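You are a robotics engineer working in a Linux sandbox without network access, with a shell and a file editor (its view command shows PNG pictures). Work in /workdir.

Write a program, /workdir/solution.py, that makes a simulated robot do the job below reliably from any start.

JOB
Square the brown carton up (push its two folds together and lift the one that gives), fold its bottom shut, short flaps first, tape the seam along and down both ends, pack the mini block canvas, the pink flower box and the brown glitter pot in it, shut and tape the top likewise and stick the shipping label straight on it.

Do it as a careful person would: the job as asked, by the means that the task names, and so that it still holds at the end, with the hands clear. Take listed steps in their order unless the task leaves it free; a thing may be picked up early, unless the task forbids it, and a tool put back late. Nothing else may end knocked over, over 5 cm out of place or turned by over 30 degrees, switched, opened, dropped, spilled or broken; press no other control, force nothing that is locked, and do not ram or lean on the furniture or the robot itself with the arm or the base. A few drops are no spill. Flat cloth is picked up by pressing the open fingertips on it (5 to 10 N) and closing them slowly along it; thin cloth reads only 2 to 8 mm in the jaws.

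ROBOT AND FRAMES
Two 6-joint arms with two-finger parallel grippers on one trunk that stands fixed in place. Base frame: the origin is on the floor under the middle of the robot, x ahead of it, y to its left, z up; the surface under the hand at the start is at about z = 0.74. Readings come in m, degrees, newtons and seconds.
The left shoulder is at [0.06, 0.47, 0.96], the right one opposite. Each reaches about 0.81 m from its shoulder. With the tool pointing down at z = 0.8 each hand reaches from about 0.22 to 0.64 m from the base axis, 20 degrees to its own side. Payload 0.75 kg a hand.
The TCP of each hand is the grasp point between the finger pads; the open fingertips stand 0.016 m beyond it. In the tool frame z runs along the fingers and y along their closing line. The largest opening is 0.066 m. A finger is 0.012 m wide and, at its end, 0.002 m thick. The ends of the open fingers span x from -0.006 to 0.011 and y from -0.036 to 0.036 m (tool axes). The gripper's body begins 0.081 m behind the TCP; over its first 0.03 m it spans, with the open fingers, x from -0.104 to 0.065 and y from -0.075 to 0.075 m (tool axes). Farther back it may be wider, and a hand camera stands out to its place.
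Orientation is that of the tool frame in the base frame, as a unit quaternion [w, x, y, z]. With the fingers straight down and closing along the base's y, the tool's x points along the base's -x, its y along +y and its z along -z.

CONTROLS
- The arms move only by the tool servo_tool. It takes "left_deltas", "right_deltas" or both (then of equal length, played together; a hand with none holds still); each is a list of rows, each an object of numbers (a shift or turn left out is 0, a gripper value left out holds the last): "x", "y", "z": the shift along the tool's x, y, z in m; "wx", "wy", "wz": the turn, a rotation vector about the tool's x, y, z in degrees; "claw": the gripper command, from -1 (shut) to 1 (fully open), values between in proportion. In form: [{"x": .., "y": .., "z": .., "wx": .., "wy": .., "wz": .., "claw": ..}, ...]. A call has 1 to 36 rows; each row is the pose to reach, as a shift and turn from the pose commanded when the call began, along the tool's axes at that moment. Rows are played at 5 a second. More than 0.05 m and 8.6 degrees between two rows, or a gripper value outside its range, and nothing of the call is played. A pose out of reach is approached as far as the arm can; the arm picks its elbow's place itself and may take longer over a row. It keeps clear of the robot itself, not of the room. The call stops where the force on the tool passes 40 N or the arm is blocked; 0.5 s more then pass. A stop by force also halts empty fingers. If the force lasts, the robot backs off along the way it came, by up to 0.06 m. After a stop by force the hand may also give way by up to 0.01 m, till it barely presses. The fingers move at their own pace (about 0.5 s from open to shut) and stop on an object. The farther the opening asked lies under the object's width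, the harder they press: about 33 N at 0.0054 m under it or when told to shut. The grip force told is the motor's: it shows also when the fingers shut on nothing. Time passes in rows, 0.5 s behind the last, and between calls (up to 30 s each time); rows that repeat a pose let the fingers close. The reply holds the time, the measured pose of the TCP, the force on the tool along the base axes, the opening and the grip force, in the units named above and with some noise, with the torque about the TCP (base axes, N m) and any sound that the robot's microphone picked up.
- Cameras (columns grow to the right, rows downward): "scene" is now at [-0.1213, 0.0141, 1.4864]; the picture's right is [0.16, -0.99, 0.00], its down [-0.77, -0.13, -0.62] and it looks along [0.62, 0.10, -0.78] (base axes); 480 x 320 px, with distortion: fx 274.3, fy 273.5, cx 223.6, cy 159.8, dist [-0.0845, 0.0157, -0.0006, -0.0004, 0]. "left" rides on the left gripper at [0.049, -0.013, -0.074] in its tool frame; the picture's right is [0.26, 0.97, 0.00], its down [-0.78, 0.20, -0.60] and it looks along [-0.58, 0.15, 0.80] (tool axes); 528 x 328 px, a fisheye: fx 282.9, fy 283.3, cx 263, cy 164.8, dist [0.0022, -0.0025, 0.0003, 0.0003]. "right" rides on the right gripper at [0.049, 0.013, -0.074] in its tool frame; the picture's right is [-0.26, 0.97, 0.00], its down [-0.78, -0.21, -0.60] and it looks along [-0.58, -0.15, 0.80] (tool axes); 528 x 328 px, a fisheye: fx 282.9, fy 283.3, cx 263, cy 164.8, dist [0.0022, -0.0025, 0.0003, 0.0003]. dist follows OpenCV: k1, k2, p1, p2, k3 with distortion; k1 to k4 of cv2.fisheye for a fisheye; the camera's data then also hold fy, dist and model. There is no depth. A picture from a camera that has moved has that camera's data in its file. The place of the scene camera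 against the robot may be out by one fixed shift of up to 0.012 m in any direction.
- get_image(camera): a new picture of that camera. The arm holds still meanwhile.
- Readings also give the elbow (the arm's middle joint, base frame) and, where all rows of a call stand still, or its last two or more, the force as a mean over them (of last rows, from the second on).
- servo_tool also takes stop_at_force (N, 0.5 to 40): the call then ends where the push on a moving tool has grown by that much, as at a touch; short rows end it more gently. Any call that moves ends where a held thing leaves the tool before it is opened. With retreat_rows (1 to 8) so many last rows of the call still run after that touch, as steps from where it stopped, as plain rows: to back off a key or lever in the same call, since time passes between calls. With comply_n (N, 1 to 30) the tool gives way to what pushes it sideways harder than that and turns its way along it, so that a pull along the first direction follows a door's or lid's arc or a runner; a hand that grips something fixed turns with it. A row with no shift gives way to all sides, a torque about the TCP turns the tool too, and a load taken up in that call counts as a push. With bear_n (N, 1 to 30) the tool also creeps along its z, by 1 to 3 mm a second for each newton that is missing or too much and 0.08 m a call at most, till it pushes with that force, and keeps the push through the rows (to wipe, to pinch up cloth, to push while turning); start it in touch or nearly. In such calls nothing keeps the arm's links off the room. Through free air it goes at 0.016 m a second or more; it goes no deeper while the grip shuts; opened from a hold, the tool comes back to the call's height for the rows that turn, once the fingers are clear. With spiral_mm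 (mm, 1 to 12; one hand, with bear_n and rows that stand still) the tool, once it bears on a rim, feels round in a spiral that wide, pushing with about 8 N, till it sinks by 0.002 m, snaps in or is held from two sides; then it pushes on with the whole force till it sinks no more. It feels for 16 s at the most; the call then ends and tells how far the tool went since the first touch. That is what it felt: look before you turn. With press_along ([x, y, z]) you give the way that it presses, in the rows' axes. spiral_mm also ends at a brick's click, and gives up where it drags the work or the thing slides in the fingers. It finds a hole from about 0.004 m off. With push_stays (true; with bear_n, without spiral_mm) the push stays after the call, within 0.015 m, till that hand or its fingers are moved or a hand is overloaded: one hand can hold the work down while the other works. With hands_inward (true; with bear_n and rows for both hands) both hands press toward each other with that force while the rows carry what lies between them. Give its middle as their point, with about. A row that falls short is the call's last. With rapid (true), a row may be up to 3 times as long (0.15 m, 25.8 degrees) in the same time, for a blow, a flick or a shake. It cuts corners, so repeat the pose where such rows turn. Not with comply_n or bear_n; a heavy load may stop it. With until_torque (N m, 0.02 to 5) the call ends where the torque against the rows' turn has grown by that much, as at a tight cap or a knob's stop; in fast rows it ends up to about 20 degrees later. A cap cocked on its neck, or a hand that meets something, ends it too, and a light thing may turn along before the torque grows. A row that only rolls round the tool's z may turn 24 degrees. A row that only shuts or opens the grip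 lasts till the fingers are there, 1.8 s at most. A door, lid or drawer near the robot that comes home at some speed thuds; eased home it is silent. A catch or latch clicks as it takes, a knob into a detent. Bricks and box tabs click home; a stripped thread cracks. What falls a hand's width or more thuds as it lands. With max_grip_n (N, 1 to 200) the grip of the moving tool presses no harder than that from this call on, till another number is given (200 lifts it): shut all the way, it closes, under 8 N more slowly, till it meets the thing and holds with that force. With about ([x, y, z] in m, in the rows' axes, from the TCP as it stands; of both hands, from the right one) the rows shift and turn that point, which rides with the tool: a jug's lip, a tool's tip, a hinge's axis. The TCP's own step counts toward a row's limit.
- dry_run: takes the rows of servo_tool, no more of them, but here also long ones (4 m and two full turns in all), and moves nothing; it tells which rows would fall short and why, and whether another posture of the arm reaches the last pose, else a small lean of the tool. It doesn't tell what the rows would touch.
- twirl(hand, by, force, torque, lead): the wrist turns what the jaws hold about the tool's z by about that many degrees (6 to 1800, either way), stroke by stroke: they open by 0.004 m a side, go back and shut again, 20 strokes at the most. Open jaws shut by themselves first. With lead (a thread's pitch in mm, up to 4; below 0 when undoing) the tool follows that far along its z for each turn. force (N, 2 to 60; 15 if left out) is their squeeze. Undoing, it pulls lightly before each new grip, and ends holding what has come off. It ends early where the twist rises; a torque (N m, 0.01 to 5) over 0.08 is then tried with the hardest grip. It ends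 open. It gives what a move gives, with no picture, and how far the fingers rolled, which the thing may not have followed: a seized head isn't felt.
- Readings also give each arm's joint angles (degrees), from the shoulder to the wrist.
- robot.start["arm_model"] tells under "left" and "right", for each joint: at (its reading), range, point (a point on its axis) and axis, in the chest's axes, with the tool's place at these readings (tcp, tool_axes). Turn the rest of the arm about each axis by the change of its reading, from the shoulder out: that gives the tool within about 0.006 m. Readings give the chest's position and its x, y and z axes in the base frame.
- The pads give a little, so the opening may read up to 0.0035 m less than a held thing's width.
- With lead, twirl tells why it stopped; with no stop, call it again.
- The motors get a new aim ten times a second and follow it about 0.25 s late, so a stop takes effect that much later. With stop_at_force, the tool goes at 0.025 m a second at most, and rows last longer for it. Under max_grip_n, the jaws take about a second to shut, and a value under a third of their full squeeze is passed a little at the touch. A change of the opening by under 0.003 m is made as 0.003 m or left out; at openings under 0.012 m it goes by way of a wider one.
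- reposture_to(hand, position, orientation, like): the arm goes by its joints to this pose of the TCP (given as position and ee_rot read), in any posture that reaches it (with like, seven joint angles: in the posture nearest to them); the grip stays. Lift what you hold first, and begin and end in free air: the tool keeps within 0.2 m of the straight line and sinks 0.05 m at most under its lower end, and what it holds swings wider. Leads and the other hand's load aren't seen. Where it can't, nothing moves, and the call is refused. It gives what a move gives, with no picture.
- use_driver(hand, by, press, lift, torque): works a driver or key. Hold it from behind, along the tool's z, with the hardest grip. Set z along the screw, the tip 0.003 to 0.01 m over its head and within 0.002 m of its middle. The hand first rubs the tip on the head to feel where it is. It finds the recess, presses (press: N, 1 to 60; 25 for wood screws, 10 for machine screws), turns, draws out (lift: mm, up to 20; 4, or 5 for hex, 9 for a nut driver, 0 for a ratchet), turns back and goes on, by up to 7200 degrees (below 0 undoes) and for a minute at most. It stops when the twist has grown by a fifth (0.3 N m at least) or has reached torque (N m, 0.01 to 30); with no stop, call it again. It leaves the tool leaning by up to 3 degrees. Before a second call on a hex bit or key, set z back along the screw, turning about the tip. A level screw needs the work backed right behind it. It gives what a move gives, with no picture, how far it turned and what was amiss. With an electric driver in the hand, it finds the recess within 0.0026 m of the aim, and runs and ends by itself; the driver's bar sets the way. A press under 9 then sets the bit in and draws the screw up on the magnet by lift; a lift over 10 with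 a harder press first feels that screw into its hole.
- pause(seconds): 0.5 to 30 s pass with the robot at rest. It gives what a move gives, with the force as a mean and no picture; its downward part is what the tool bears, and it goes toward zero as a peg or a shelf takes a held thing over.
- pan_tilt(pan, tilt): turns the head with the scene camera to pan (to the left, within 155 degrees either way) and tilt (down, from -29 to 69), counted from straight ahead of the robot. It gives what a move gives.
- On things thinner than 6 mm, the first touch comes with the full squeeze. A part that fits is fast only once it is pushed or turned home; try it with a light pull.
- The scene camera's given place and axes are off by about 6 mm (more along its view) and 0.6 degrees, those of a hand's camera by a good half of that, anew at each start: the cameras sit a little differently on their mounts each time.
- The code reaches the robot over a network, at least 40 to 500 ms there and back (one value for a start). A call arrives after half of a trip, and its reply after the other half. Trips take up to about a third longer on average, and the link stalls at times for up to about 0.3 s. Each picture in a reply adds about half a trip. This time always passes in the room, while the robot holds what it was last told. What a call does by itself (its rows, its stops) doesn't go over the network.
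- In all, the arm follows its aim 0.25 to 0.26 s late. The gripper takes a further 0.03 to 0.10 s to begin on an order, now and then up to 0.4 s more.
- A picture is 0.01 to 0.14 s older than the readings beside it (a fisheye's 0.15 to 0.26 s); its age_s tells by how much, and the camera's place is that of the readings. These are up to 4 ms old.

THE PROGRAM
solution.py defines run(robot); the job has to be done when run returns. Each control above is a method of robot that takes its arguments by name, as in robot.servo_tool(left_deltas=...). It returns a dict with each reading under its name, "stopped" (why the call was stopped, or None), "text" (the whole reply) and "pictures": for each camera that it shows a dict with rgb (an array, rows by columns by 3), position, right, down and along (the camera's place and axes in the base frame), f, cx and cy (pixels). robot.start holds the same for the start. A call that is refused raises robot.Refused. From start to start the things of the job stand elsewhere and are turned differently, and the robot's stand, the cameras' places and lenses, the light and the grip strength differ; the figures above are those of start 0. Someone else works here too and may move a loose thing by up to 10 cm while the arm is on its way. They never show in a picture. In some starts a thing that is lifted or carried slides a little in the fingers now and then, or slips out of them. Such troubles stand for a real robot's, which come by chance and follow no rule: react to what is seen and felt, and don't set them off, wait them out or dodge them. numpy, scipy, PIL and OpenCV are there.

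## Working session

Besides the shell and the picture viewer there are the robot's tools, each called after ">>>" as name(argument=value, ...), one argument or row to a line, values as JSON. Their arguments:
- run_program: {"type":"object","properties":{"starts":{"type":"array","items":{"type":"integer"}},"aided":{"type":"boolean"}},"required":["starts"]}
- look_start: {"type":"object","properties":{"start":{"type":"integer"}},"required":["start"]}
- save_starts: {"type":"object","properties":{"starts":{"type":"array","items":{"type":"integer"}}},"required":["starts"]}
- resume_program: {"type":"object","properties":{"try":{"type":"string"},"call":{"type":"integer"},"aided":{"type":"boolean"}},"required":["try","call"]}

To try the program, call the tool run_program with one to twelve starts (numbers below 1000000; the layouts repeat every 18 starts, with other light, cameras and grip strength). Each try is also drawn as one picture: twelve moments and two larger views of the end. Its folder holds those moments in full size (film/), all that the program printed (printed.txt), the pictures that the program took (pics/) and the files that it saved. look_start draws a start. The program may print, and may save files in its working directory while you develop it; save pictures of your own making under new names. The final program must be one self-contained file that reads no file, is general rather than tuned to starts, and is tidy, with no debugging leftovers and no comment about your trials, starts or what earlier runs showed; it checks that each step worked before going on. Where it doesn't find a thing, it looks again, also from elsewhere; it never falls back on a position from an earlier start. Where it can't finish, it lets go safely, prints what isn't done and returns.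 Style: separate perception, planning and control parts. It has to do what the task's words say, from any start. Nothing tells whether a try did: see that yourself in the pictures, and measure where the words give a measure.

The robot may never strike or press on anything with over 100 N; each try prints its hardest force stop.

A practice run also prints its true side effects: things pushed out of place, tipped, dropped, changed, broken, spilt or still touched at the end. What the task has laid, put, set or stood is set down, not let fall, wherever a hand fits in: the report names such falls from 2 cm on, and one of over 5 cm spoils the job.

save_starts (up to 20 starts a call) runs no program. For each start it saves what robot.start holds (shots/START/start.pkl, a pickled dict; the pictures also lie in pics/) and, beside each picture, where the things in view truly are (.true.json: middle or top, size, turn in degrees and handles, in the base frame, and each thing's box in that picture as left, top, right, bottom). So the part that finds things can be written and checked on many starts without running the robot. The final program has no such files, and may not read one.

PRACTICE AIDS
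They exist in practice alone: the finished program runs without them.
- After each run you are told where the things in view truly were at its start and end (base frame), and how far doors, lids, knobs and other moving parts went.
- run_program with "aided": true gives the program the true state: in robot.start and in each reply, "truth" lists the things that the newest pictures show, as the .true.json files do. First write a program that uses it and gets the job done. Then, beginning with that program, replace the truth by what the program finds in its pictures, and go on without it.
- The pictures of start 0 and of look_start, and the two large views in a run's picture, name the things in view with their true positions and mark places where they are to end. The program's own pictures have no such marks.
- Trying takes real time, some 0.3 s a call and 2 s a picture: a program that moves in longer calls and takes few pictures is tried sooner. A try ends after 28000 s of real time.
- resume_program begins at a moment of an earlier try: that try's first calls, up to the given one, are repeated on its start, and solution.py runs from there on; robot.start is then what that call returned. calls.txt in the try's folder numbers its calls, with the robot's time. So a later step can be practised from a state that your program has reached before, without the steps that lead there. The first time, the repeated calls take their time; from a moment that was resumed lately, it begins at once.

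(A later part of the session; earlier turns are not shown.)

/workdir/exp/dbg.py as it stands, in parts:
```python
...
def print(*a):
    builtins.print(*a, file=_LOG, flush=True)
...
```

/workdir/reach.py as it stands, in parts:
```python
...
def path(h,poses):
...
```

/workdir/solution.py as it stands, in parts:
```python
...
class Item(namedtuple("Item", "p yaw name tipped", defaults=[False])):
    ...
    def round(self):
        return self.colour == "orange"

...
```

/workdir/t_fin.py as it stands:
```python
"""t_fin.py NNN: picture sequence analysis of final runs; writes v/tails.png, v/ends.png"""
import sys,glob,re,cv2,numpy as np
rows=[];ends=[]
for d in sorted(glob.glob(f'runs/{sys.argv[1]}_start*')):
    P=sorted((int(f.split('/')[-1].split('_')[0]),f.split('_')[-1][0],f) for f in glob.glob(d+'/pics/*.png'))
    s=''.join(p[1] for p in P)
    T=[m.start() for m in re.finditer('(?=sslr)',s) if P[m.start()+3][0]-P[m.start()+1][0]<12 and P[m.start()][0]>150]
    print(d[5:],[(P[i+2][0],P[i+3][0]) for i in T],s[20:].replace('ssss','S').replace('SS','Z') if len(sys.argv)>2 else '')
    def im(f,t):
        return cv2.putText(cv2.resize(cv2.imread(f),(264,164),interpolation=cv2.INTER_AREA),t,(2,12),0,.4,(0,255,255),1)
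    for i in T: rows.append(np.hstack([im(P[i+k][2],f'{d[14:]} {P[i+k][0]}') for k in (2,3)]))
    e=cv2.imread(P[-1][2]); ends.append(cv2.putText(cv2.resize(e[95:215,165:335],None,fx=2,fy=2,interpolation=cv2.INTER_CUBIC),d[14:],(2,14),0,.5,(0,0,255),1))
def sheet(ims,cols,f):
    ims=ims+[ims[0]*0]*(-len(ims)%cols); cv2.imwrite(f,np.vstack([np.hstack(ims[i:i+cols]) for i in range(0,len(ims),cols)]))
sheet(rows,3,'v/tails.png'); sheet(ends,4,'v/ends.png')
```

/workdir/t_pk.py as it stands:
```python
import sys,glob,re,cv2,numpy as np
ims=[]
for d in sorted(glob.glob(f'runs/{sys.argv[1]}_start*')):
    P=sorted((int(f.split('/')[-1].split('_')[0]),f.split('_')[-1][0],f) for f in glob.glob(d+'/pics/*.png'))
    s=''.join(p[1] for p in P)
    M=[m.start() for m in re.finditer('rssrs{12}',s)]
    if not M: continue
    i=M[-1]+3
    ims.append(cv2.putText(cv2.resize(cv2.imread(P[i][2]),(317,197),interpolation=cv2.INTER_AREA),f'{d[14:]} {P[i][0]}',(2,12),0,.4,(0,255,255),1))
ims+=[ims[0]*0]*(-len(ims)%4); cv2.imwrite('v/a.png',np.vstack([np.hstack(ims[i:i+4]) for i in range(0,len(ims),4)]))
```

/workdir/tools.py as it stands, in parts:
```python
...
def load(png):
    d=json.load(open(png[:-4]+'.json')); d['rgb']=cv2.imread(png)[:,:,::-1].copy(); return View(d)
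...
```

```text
truly, at the end (base frame, m): brown carton middle [0.468, -0.177, 0.797], turned -65.0 degrees; shipping label middle [0.366, -0.225, 0.855], turned -155.0 degrees; brown carton right top flap middle [0.424, -0.279, 0.847], turned to 92.9 degrees (shut 90.0, open 0.0); brown carton right wall middle [0.442, -0.315, 0.797], turned to 87.6 degrees (shut 90.0, open 0.0); brown carton back top flap middle [0.359, -0.234, 0.853], turned to 90.3 degrees (shut 90.0, open 0.0); brown carton back wall middle [0.322, -0.251, 0.797], turned to 92.4 degrees (shut 90.0, open 0.0); red tape gun middle [0.542, -0.428, 0.769], turned 0.0 degrees; label feeder middle [0.575, 0.254, 0.777], turned -94.0 degrees; brown carton front top flap middle [0.431, -0.194, 0.853], turned to 90.3 degrees (shut 90.0, open 0.0); brown carton left top flap middle [0.367, -0.148, 0.846], turned to 93.9 degrees (shut 90.0, open 0.0); brown carton left wall middle [0.348, -0.112, 0.797], turned to 87.6 degrees (shut 90.0, open 0.0)
truly, parts that move: brown carton left bottom flap turns from 90 (shut) to 0 (open) degrees: 0 at the start, 0 to 164.3 on the way, 89.7 at the end; brown carton front bottom flap turns from 90 (shut) to 0 (open) degrees: 0 at the start, -0.3 to 90.5 on the way, 90.1 at the end; brown carton left wall turns from 90 (shut) to 0 (open) degrees: 2 at the start, 2 to 135 on the way, 87.6 at the end; brown carton back bottom flap turns from 90 (shut) to 0 (open) degrees: 0 at the start, -1.1 to 90.4 on the way, 90.1 at the end; brown carton back wall turns from 90 (shut) to 0 (open) degrees: 178 at the start, 45 to 178 on the way, 92.4 at the end; brown carton left top flap turns from 90 (shut) to 0 (open) degrees: 0 at the start, 0 to 163.2 on the way, 93.9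 at the end; brown carton front top flap turns from 90 (shut) to 0 (open) degrees: 0 at the start, -1.3 to 90.4 on the way, 90.3 at the end; brown carton back top flap turns from 90 (shut) to 0 (open) degrees: 0 at the start, -1.8 to 90.4 on the way, 90.3 at the end
The job is done.

start 255: the program ran to its end; ended at 1259 s after 665 calls; force stops 0; side effects: none; picture: runs/158_start255/film.png
truly, at the start (base frame, m): brown carton middle [0.385, -0.14, 0.742], turned -90.0 degrees; mini block canvas middle [0.3, 0.05, 0.757], turned -87.0 degrees; brown carton inside top [0.335, -0.14, 0.823], turned -90.0 degrees; pink flower box middle [0.321, 0.221, 0.757], turned 178.0 degrees; brown glitter pot middle [0.404, 0.107, 0.76], turned -8.0 degrees; shipping label middle [0.495, 0.125, 0.815], turned -90.0 degrees; brown carton left bottom flap middle [0.293, -0.11, 0.748], turned to 0.0 degrees (shut 90.0, open 0.0); brown carton left wall middle [0.385, -0.11, 0.748], turned to 2.0 degrees (shut 90.0, open 0.0); brown carton front bottom flap middle [0.289, -0.14, 0.742], turned to 0.0 degrees (shut 90.0, open 0.0); brown carton left top flap middle [0.477, -0.11, 0.748], turned to 0.0 degrees (shut 90.0, open 0.0); brown carton back bottom flap middle [0.289, -0.3, 0.751], turned to 0.0 degrees (shut 90.0, open 0.0); brown carton front top flap middle [0.481, -0.14, 0.742], turned to 0.0 degrees (shut 90.0, open 0.0); brown carton back wall middle [0.385, -0.3, 0.751], turned to 178.0 degrees (shut 90.0, open 0.0); brown carton back top flap middle [0.481, -0.3, 0.751], turned to 0.0 degrees (shut 90.0, open 0.0); label feeder middle [0.521, 0.125, 0.777], turned -90.0 degrees; carton leaflet middle [0.709, -0.22, 0.873], turned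 -90.0 degrees
truly, at the end (base frame, m): brown carton middle [0.46, -0.168, 0.797], turned -67.0 degrees; shipping label middle [0.356, -0.207, 0.855], turned -156.0 degrees; red tape gun middle [0.414, -0.561, 0.769], turned 8.0 degrees; brown carton right top flap middle [0.413, -0.269, 0.845], turned to 96.4 degrees (shut 90.0, open 0.0); brown carton right wall middle [0.43, -0.306, 0.797], turned to 87.6 degrees (shut 90.0, open 0.0); brown carton back top flap middle [0.35, -0.222, 0.853], turned to 90.4 degrees (shut 90.0, open 0.0); brown carton back wall middle [0.312, -0.238, 0.797], turned to 92.4 degrees (shut 90.0, open 0.0); label feeder middle [0.521, 0.125, 0.777], turned -90.0 degrees; brown carton front top flap middle [0.423, -0.183, 0.853], turned to 90.4 degrees (shut 90.0, open 0.0); brown carton left top flap middle [0.359, -0.136, 0.844], turned to 96.9 degrees (shut 90.0, open 0.0)
truly, parts that move: brown carton left bottom flap turns from 90 (shut) to 0 (open) degrees: 0 at the start, 0 to 165.4 on the way, 89.8 at the end; brown carton left wall turns from 90 (shut) to 0 (open) degrees: 2 at the start, 2 to 135 on the way, 87.6 at the end; brown carton front bottom flap turns from 90 (shut) to 0 (open) degrees: 0 at the start, -0.5 to 90.4 on the way, 90 at the end; brown carton left top flap turns from 90 (shut) to 0 (open) degrees: 0 at the start, 0 to 166.5 on the way, 96.9 at the end; brown carton back bottom flap turns from 90 (shut) to 0 (open) degrees: 0 at the start, -1.5 to 90.4 on the way, 90 at the end; brown carton front top flap turns from 90 (shut) to 0 (open) degrees: 0 at the start, -1.1 to 90.5 on the way, 90.4 at the end; brown carton back wall turns from 90 (shut) to 0 (open) degrees: 178 at the start, 45 to 178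 on the way, 92.4 at the end; brown carton back top flap turns from 90 (shut) to 0 (open) degrees: 0 at the start, -1.9 to 90.5 on the way, 90.4 at the end
The job is done.

start 256: the program ran to its end; ended at 1177 s after 654 calls; force stops 0; side effects: none; picture: runs/158_start256/film.png
truly, at the start (base frame, m): brown carton middle [0.485, -0.19, 0.742], turned -90.0 degrees; mini block canvas middle [0.368, -0.006, 0.757], turned -172.0 degrees; brown carton inside top [0.435, -0.19, 0.823], turned -90.0 degrees; pink flower box middle [0.5, 0.171, 0.757], turned -3.0 degrees; brown glitter pot middle [0.449, -0.041, 0.76], turned 13.0 degrees; shipping label middle [0.595, 0.075, 0.815], turned -90.0 degrees; brown carton left bottom flap middle [0.393, -0.16, 0.748], turned to 0.0 degrees (shut 90.0, open 0.0); brown carton front bottom flap middle [0.389, -0.19, 0.742], turned to 0.0 degrees (shut 90.0, open 0.0); brown carton back bottom flap middle [0.389, -0.35, 0.751], turned to 0.0 degrees (shut 90.0, open 0.0); brown carton left wall middle [0.485, -0.16, 0.748], turned to 2.0 degrees (shut 90.0, open 0.0); brown carton back wall middle [0.485, -0.35, 0.751], turned to 178.0 degrees (shut 90.0, open 0.0); label feeder middle [0.621, 0.075, 0.777], turned -90.0 degrees; brown carton left top flap middle [0.577, -0.16, 0.748], turned to 0.0 degrees (shut 90.0, open 0.0); brown carton front top flap middle [0.581, -0.19, 0.742], turned to 0.0 degrees (shut 90.0, open 0.0); brown carton back top flap middle [0.581, -0.35, 0.751], turned to 0.0 degrees (shut 90.0, open 0.0)
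truly, at the end (base frame, m): brown carton middle [0.469, -0.174, 0.797], turned -68.0 degrees; shipping label middle [0.366, -0.214, 0.855], turned -157.0 degrees; brown carton right top flap middle [0.42, -0.274, 0.846], turned to 93.9 degrees (shut 90.0, open 0.0); brown carton right wall middle [0.436, -0.311, 0.797], turned to 87.6 degrees (shut 90.0, open 0.0); brown carton back top flap middle [0.358, -0.226, 0.853], turned to 90.3 degrees (shut 90.0, open 0.0); brown carton back wall middle [0.32, -0.241, 0.797], turned to 92.4 degrees (shut 90.0, open 0.0); red tape gun middle [0.517, -0.605, 0.769], turned 4.0 degrees; brown carton front top flap middle [0.431, -0.189, 0.853], turned to 90.3 degrees (shut 90.0, open 0.0); brown carton left top flap middle [0.369, -0.141, 0.848], turned to 91.7 degrees (shut 90.0, open 0.0); label feeder middle [0.621, 0.075, 0.777], turned -90.0 degrees; brown carton left wall middle [0.353, -0.104, 0.797], turned to 87.6 degrees (shut 90.0, open 0.0)
truly, parts that move: brown carton left bottom flap turns from 90 (shut) to 0 (open) degrees: 0 at the start, 0 to 163.1 on the way, 89.7 at the end; brown carton front bottom flap turns from 90 (shut) to 0 (open) degrees: 0 at the start, -0.4 to 90.4 on the way, 90 at the end; brown carton back bottom flap turns from 90 (shut) to 0 (open) degrees: 0 at the start, -0.1 to 90.4 on the way, 90.1 at the end; brown carton left wall turns from 90 (shut) to 0 (open) degrees: 2 at the start, 2 to 135 on the way, 87.6 at the end; brown carton back wall turns from 90 (shut) to 0 (open) degrees: 178 at the start, 45 to 178 on the way, 92.4 at the end; brown carton left top flap turns from 90 (shut) to 0 (open) degrees: 0 at the start, 0 to 160.3 on the way, 91.7 at the end; brown carton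 front top flap turns from 90 (shut) to 0 (open) degrees: 0 at the start, -0.6 to 90.4 on the way, 90.3 at the end; brown carton back top flap turns from 90 (shut) to 0 (open) degrees: 0 at the start, -1.8 to 90.4 on the way, 90.3 at the end
The job is done.

start 257: the program ran to its end; ended at 1388 s after 676 calls; force stops 0; side effects: none; picture: runs/158_start257/film.png
truly, at the start (base frame, m): brown carton middle [0.394, -0.133, 0.742], turned -96.0 degrees; mini block canvas middle [0.339, 0.051, 0.757], turned -9.0 degrees; brown carton inside top [0.344, -0.128, 0.823], turned -96.0 degrees; pink flower box middle [0.368, 0.184, 0.757], turned 142.0 degrees; brown glitter pot middle [0.496, 0.029, 0.76], turned 166.0 degrees; shipping label middle [0.578, 0.176, 0.815], turned -83.0 degrees; brown carton back wall middle [0.377, -0.292, 0.751], turned to 178.0 degrees (shut 90.0, open 0.0); brown carton back top flap middle [0.473, -0.302, 0.751], turned to 0.0 degrees (shut 90.0, open 0.0); brown carton back bottom flap middle [0.281, -0.282, 0.751], turned to 0.0 degrees (shut 90.0, open 0.0); brown carton left wall middle [0.397, -0.103, 0.748], turned to 2.0 degrees (shut 90.0, open 0.0); brown carton front top flap middle [0.489, -0.143, 0.742], turned to 0.0 degrees (shut 90.0, open 0.0); brown carton left top flap middle [0.489, -0.113, 0.748], turned to 0.0 degrees (shut 90.0, open 0.0); brown carton front bottom flap middle [0.298, -0.123, 0.742], turned to 0.0 degrees (shut 90.0, open 0.0); brown carton left bottom flap middle [0.305, -0.094, 0.748], turned to 0.0 degrees (shut 90.0, open 0.0); red tape gun middle [0.448, -0.487, 0.769], turned 15.0 degrees; label feeder middle [0.604, 0.179, 0.777], turned -83.0 degrees
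truly, at the end (base frame, m): brown carton middle [0.467, -0.167, 0.797], turned -69.0 degrees; shipping label middle [0.359, -0.206, 0.855], turned -158.0 degrees; red tape gun middle [0.454, -0.479, 0.769], turned 10.0 degrees; brown carton right top flap middle [0.416, -0.267, 0.845], turned to 95.2 degrees (shut 90.0, open 0.0); brown carton right wall middle [0.433, -0.304, 0.797], turned to 87.6 degrees (shut 90.0, open 0.0); brown carton back top flap middle [0.355, -0.218, 0.853], turned to 90.3 degrees (shut 90.0, open 0.0); brown carton back wall middle [0.317, -0.232, 0.797], turned to 92.4 degrees (shut 90.0, open 0.0); brown carton front top flap middle [0.429, -0.182, 0.853], turned to 90.3 degrees (shut 90.0, open 0.0); label feeder middle [0.604, 0.179, 0.777], turned -83.0 degrees; brown carton left top flap middle [0.368, -0.133, 0.847], turned to 93.2 degrees (shut 90.0, open 0.0); brown carton left wall middle [0.351, -0.095, 0.797], turned to 87.6 degrees (shut 90.0, open 0.0)
truly, parts that move: brown carton back wall turns from 90 (shut) to 0 (open) degrees: 178 at the start, 45 to 178 on the way, 92.4 at the end; brown carton back top flap turns from 90 (shut) to 0 (open) degrees: 0 at the start, -1.8 to 90.4 on the way, 90.3 at the end; brown carton back bottom flap turns from 90 (shut) to 0 (open) degrees: 0 at the start, -1.2 to 90.5 on the way, 90 at the end; brown carton left wall turns from 90 (shut) to 0 (open) degrees: 2 at the start, 2 to 135 on the way, 87.6 at the end; brown carton front top flap turns from 90 (shut) to 0 (open) degrees: 0 at the start, -0.8 to 90.4 on the way, 90.3 at the end; brown carton left top flap turns from 90 (shut) to 0 (open) degrees: 0 at the start, 0 to 162.2 on the way, 93.2 at the end; brown carton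 front bottom flap turns from 90 (shut) to 0 (open) degrees: 0 at the start, -0.5 to 90.4 on the way, 90 at the end; brown carton left bottom flap turns from 90 (shut) to 0 (open) degrees: 0 at the start, 0 to 163.4 on the way, 89.7 at the end
The job is done.

start 258: the program ran to its end; ended at 1229 s after 657 calls; force stops 0; side effects: none; picture: runs/158_start258/film.png
truly, at the start (base frame, m): brown carton middle [0.375, -0.004, 0.742], turned -90.0 degrees; mini block canvas middle [0.35, 0.185, 0.757], turned 127.0 degrees; brown carton inside top [0.326, -0.004, 0.823], turned -90.0 degrees; pink flower box middle [0.322, 0.303, 0.757], turned -160.0 degrees; brown glitter pot middle [0.572, 0.075, 0.76], turned 75.0 degrees; shipping label middle [0.581, 0.219, 0.815], turned -87.0 degrees; brown carton left wall middle [0.375, 0.026, 0.748], turned to 2.0 degrees (shut 90.0, open 0.0); brown carton left bottom flap middle [0.283, 0.026, 0.748], turned to 0.0 degrees (shut 90.0, open 0.0); brown carton front bottom flap middle [0.279, -0.004, 0.742], turned to 0.0 degrees (shut 90.0, open 0.0); brown carton back wall middle [0.377, -0.164, 0.751], turned to 178.0 degrees (shut 90.0, open 0.0); brown carton left top flap middle [0.468, 0.027, 0.748], turned to 0.0 degrees (shut 90.0, open 0.0); brown carton back bottom flap middle [0.28, -0.164, 0.751], turned to 0.0 degrees (shut 90.0, open 0.0); brown carton front top flap middle [0.472, -0.003, 0.742], turned to 0.0 degrees (shut 90.0, open 0.0); brown carton back top flap middle [0.473, -0.163, 0.751], turned to 0.0 degrees (shut 90.0, open 0.0); label feeder middle [0.607, 0.22, 0.777], turned -87.0 degrees; carton leaflet middle [0.757, -0.083, 0.873], turned -88.0 degrees
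truly, at the end (base frame, m): brown carton middle [0.461, -0.162, 0.797], turned -69.0 degrees; shipping label middle [0.353, -0.203, 0.855], turned -158.0 degrees; brown carton right top flap middle [0.409, -0.261, 0.846], turned to 94.9 degrees (shut 90.0, open 0.0); brown carton right wall middle [0.425, -0.299, 0.797], turned to 87.6 degrees (shut 90.0, open 0.0); red tape gun middle [0.474, -0.402, 0.769], turned 2.0 degrees; brown carton back top flap middle [0.348, -0.212, 0.853], turned to 90.3 degrees (shut 90.0, open 0.0); brown carton back wall middle [0.31, -0.226, 0.797], turned to 92.4 degrees (shut 90.0, open 0.0); brown carton front top flap middle [0.423, -0.177, 0.853], turned to 90.4 degrees (shut 90.0, open 0.0); label feeder middle [0.607, 0.22, 0.777], turned -87.0 degrees; brown carton left top flap middle [0.361, -0.127, 0.846], turned to 94.7 degrees (shut 90.0, open 0.0); brown carton left wall middle [0.345, -0.09, 0.797], turned to 87.6 degrees (shut 90.0, open 0.0)
truly, parts that move: brown carton left wall turns from 90 (shut) to 0 (open) degrees: 2 at the start, 2 to 135 on the way, 87.6 at the end; brown carton left bottom flap turns from 90 (shut) to 0 (open) degrees: 0 at the start, 0 to 170.1 on the way, 89.7 at the end; brown carton front bottom flap turns from 90 (shut) to 0 (open) degrees: 0 at the start, -0.2 to 90.5 on the way, 90.1 at the end; brown carton back wall turns from 90 (shut) to 0 (open) degrees: 178 at the start, 45 to 178 on the way, 92.4 at the end; brown carton left top flap turns from 90 (shut) to 0 (open) degrees: 0 at the start, 0 to 163.8 on the way, 94.7 at the end; brown carton back bottom flap turns from 90 (shut) to 0 (open) degrees: 0 at the start, -1.3 to 90.4 on the way, 90.1 at the end; brown carton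 front top flap turns from 90 (shut) to 0 (open) degrees: 0 at the start, -1.7 to 90.4 on the way, 90.4 at the end; brown carton back top flap turns from 90 (shut) to 0 (open) degrees: 0 at the start, -1.8 to 90.4 on the way, 90.3 at the end
The job is done.

start 259: the program ran to its end; ended at 1367 s after 677 calls; force stops 0; side effects: none; picture: runs/158_start259/film.png
truly, at the start (base frame, m): brown carton middle [0.435, -0.123, 0.742], turned -97.0 degrees; mini block canvas middle [0.516, 0.05, 0.757], turned -101.0 degrees; brown carton inside top [0.386, -0.116, 0.823], turned -97.0 degrees; pink flower box middle [0.45, 0.194, 0.757], turned 22.0 degrees; brown glitter pot middle [0.358, 0.074, 0.76], turned -139.0 degrees; shipping label middle [0.584, 0.172, 0.815], turned -79.0 degrees; brown carton left bottom flap middle [0.347, -0.081, 0.748], turned to 0.0 degrees (shut 90.0, open 0.0); brown carton front bottom flap middle [0.34, -0.11, 0.742], turned to 0.0 degrees (shut 90.0, open 0.0); brown carton back bottom flap middle [0.319, -0.269, 0.751], turned to 0.0 degrees (shut 90.0, open 0.0); brown carton left wall middle [0.439, -0.093, 0.748], turned to 2.0 degrees (shut 90.0, open 0.0); brown carton back wall middle [0.414, -0.281, 0.751], turned to 178.0 degrees (shut 90.0, open 0.0); label feeder middle [0.61, 0.177, 0.777], turned -79.0 degrees; brown carton left top flap middle [0.531, -0.105, 0.748], turned to 0.0 degrees (shut 90.0, open 0.0); brown carton front top flap middle [0.531, -0.135, 0.742], turned to 0.0 degrees (shut 90.0, open 0.0); brown carton back top flap middle [0.51, -0.294, 0.751], turned to 0.0 degrees (shut 90.0, open 0.0); carton leaflet middle [0.723, -0.143, 0.873], turned -82.0 degrees
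truly, at the end (base frame, m): brown carton middle [0.463, -0.156, 0.797], turned -68.0 degrees; shipping label middle [0.358, -0.198, 0.855], turned -157.0 degrees; red tape gun middle [0.476, -0.482, 0.769], turned 1.0 degrees; brown carton right top flap middle [0.415, -0.256, 0.846], turned to 93.8 degrees (shut 90.0, open 0.0); brown carton right wall middle [0.431, -0.293, 0.797], turned to 87.6 degrees (shut 90.0, open 0.0); brown carton back top flap middle [0.352, -0.208, 0.853], turned to 90.3 degrees (shut 90.0, open 0.0); brown carton back wall middle [0.315, -0.224, 0.797], turned to 92.4 degrees (shut 90.0, open 0.0); brown carton front top flap middle [0.426, -0.171, 0.853], turned to 90.4 degrees (shut 90.0, open 0.0); label feeder middle [0.61, 0.177, 0.777], turned -79.0 degrees; brown carton left top flap middle [0.363, -0.123, 0.844], turned to 96.8 degrees (shut 90.0, open 0.0); brown carton left wall middle [0.346, -0.086, 0.797], turned to 87.6 degrees (shut 90.0, open 0.0)
truly, parts that move: brown carton left bottom flap turns from 90 (shut) to 0 (open) degrees: 0 at the start, 0 to 164.1 on the way, 89.8 at the end; brown carton front bottom flap turns from 90 (shut) to 0 (open) degrees: 0 at the start, 0 to 90.6 on the way, 90.1 at the end; brown carton back bottom flap turns from 90 (shut) to 0 (open) degrees: 0 at the start, 0 to 90.5 on the way, 90 at the end; brown carton left wall turns from 90 (shut) to 0 (open) degrees: 2 at the start, 2 to 135 on the way, 87.6 at the end; brown carton back wall turns from 90 (shut) to 0 (open) degrees: 178 at the start, 45 to 178 on the way, 92.4 at the end; brown carton left top flap turns from 90 (shut) to 0 (open) degrees: 0 at the start, 0 to 165.8 on the way, 96.8 at the end; brown carton front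 top flap turns from 90 (shut) to 0 (open) degrees: 0 at the start, -1.8 to 90.5 on the way, 90.4 at the end; brown carton back top flap turns from 90 (shut) to 0 (open) degrees: 0 at the start, -1.9 to 90.4 on the way, 90.3 at the end
The job is done.
```

```bash
cd /workdir; cmp solution.py old/final_158.py && cmp solution.py runs/158_start259/solution.py && echo same; python3 t_fin.py 158 | tail -3; python3 t_pk.py 158 | tail -3; python3 -c "
import cv2
for f in ('ends','tails','a'): print(cv2.imread(f'v/{f}.png').shape)"
```

```text
same
158_start257 [(317, 321), (433, 436), (670, 674)] 
158_start258 [(330, 334), (652, 656)] 
158_start259 [(348, 352), (671, 675)] 
(720, 1360, 3)
(1640, 1584, 3)
(591, 1268, 3)
```

View /workdir/v/ends.png

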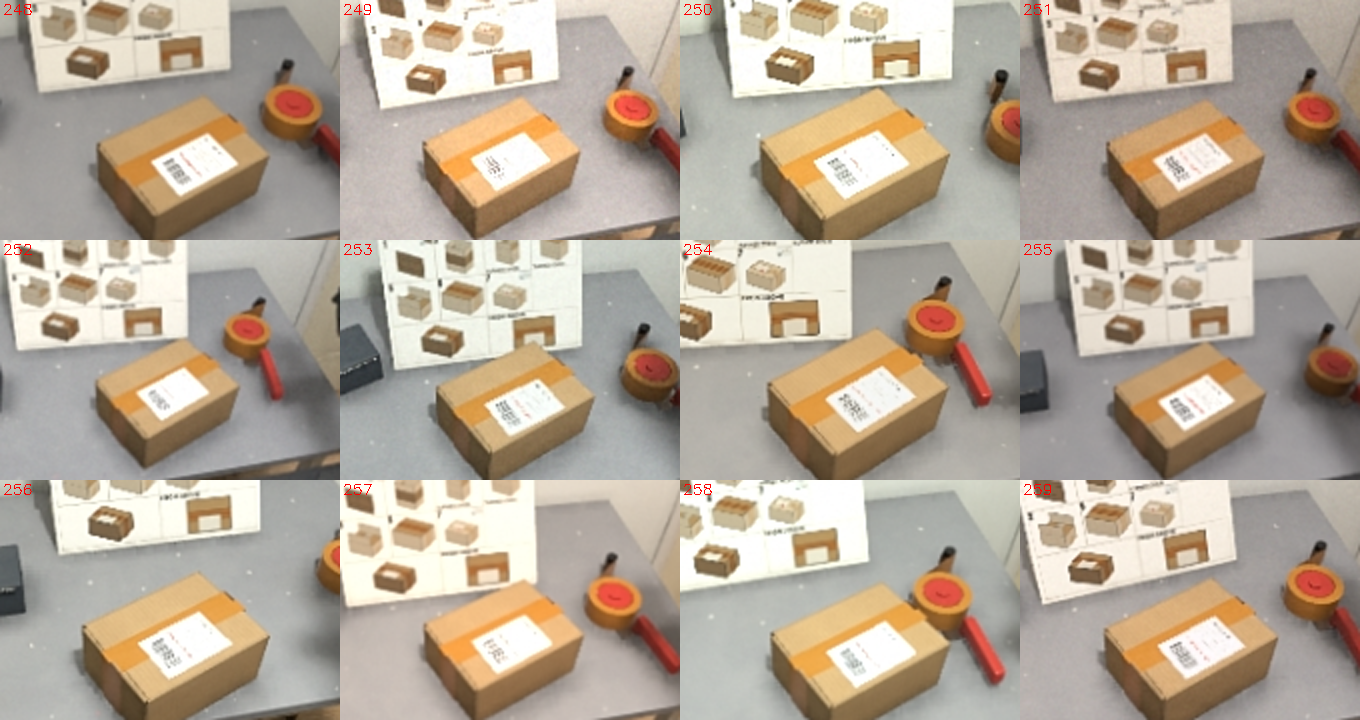

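View /workdir/v/tails.png

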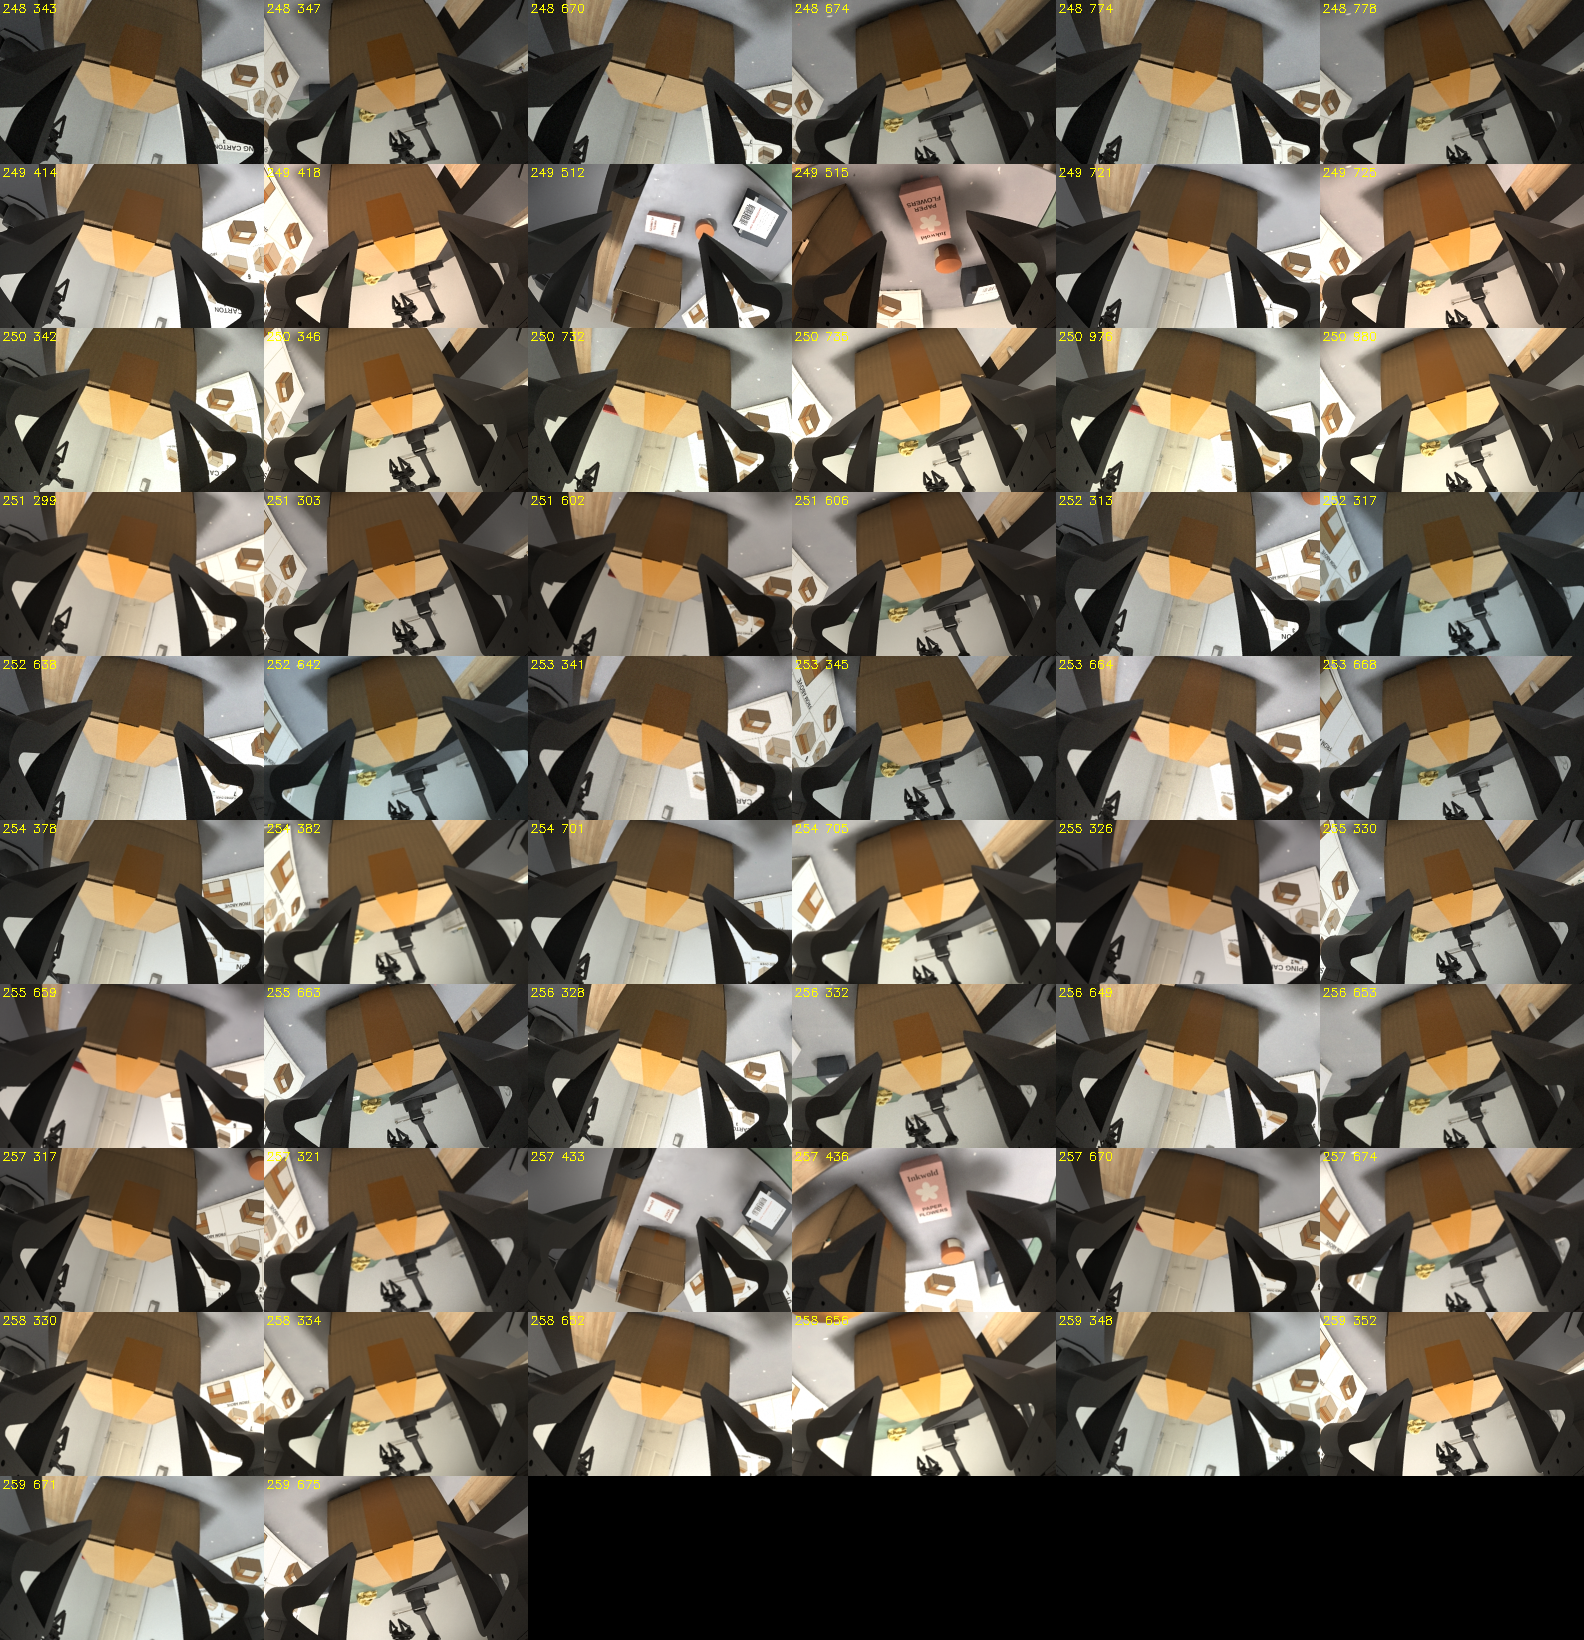

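View /workdir/v/a.png

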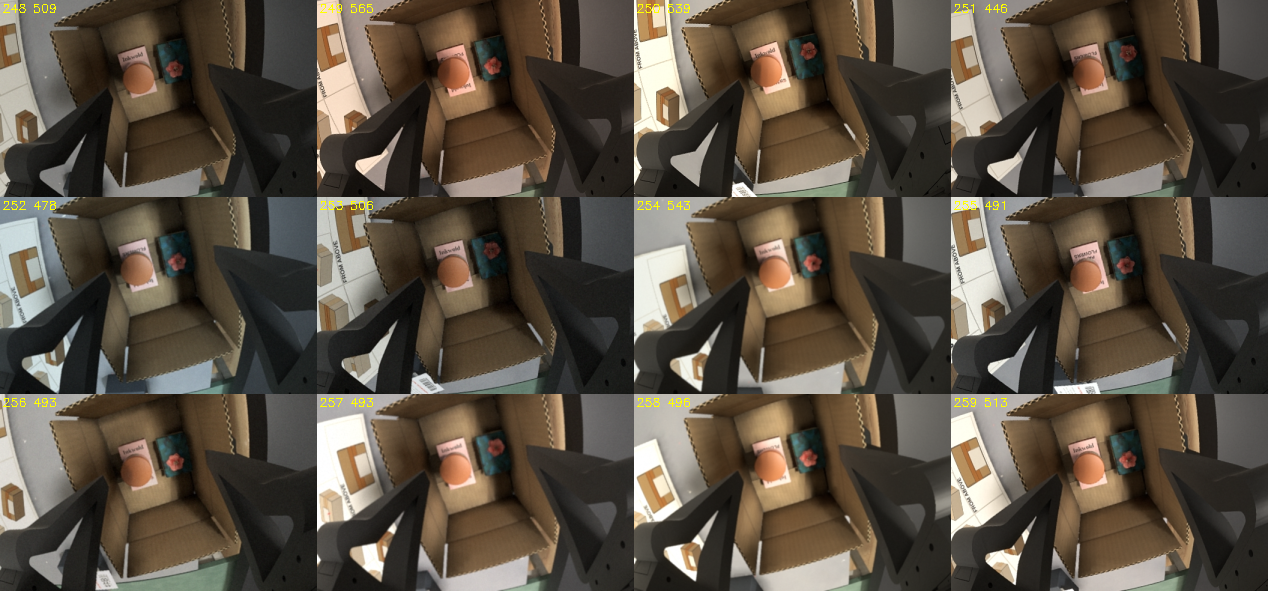

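```bash
cd /workdir && python3 - <<'E'
import cv2,glob,numpy as np,os
def sheet(run,a,b,count):
    fs=sorted((int(os.path.basename(f).split('_')[0]),f) for f in glob.glob(f'runs/158_start{run}/pics/*_scene.png'))
    fs=[x for x in fs if a<=x[0]<=b]; print(run,len(fs))
    fs=[fs[int(i)] for i in np.linspace(0,len(fs)-1,count).round()]
    out=[]
    for n,f in fs:
        im=cv2.resize(cv2.imread(f)[60:230,150:440],(232,136),interpolation=cv2.INTER_AREA); cv2.putText(im,f'{run} {n}',(2,12),0,.42,(0,0,255),1); out.append(im)
    return out
I=sheet(250,590,980,24)+sheet(249,90,415,18)
cv2.imwrite('v/a.png',np.vstack([np.hstack(I[k:k+6]) for k in range(0,42,6)]))
E
grep -n -i -E "truth|pickle|open\(|start [0-9]|trial|debug|earlier run" solution.py | head; grep -n "print(" solution.py; grep -E "^(import|from) " solution.py | tr '\n' ';'
```

```text
250 59
249 57
2792:            print(f"Stopped, because {trouble}. Not done: " + ", ".join(words for words, *_ in steps[k:]) + ".")
2794:    print("The job is done.")
import contextlib;import copy;import itertools;import math;import re;from collections import namedtuple;import cv2;import numpy as np;from scipy.spatial.distance import cdist;from scipy.spatial.transform import Rotation;
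```

View /workdir/v/a.png

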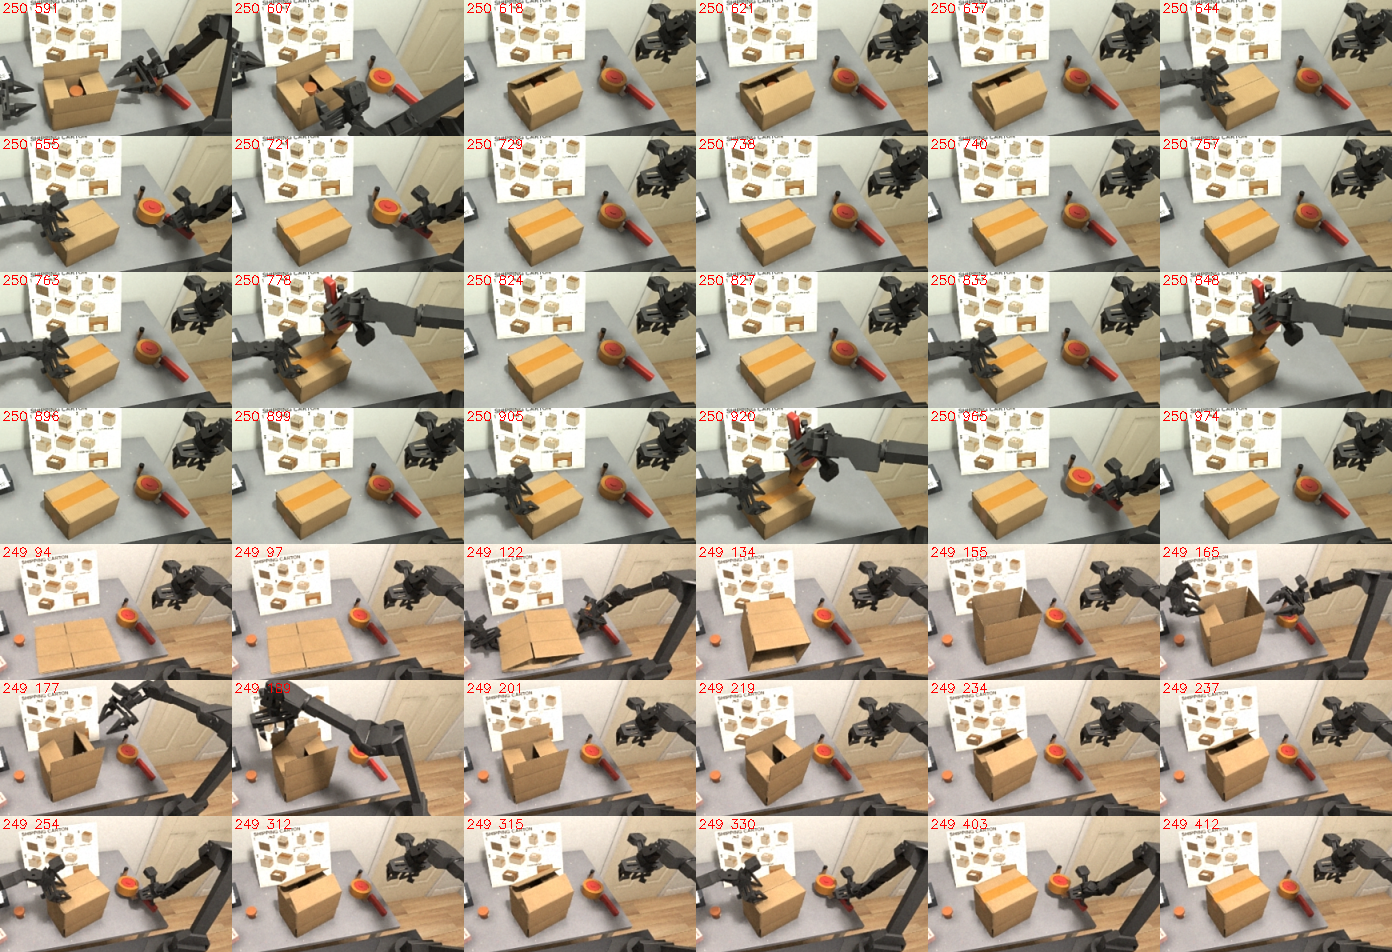

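```bash
cd /workdir && python3 - <<'E'
import glob,json,os,itertools
for run in range(248,260):
    fs=sorted((int(os.path.basename(f).split('_')[0]),f) for f in glob.glob(f'runs/158_start{run}/pics/*_right.json'))
    seq=[]
    for n,f in fs:
        if n<60: continue
        d=json.load(open(f)); p,a=d['position'],d['along']
        seq.append(('G' if p[1]<-.36 and a[0]>.55 else 'c',n))
    print(run,' '.join(f'{k}{len(g)}@{g[0][1]}' for k,g in ((k,list(g)) for k,g in itertools.groupby(seq,key=lambda x:x[0]))))
E
cmp solution.py runs/158_start248/solution.py && echo final-unchanged
```

```text
248 G3@271 c16@285 G3@599 c6@613 G3@705 c6@719
249 G3@245 c4@261 G3@323 c18@337 G3@654 c6@668
250 G3@270 c18@284 G3@646 c9@660 G3@765 c4@779 G3@835 c4@849 G3@907 c6@921
251 G3@227 c15@241 G3@533 c6@547
252 G3@242 c15@256 G3@566 c6@580
253 G3@267 c15@281 G3@595 c6@609
254 G3@245 c4@259 G3@305 c15@319 G3@630 c6@644
255 G3@255 c15@269 G3@579 c7@593
256 G3@257 c15@271 G3@580 c6@594
257 G3@244 c15@258 G3@600 c6@614
258 G6@67 c15@273 G3@584 c6@598
259 G3@276 c15@290 G3@601 c6@615
final-unchanged
```

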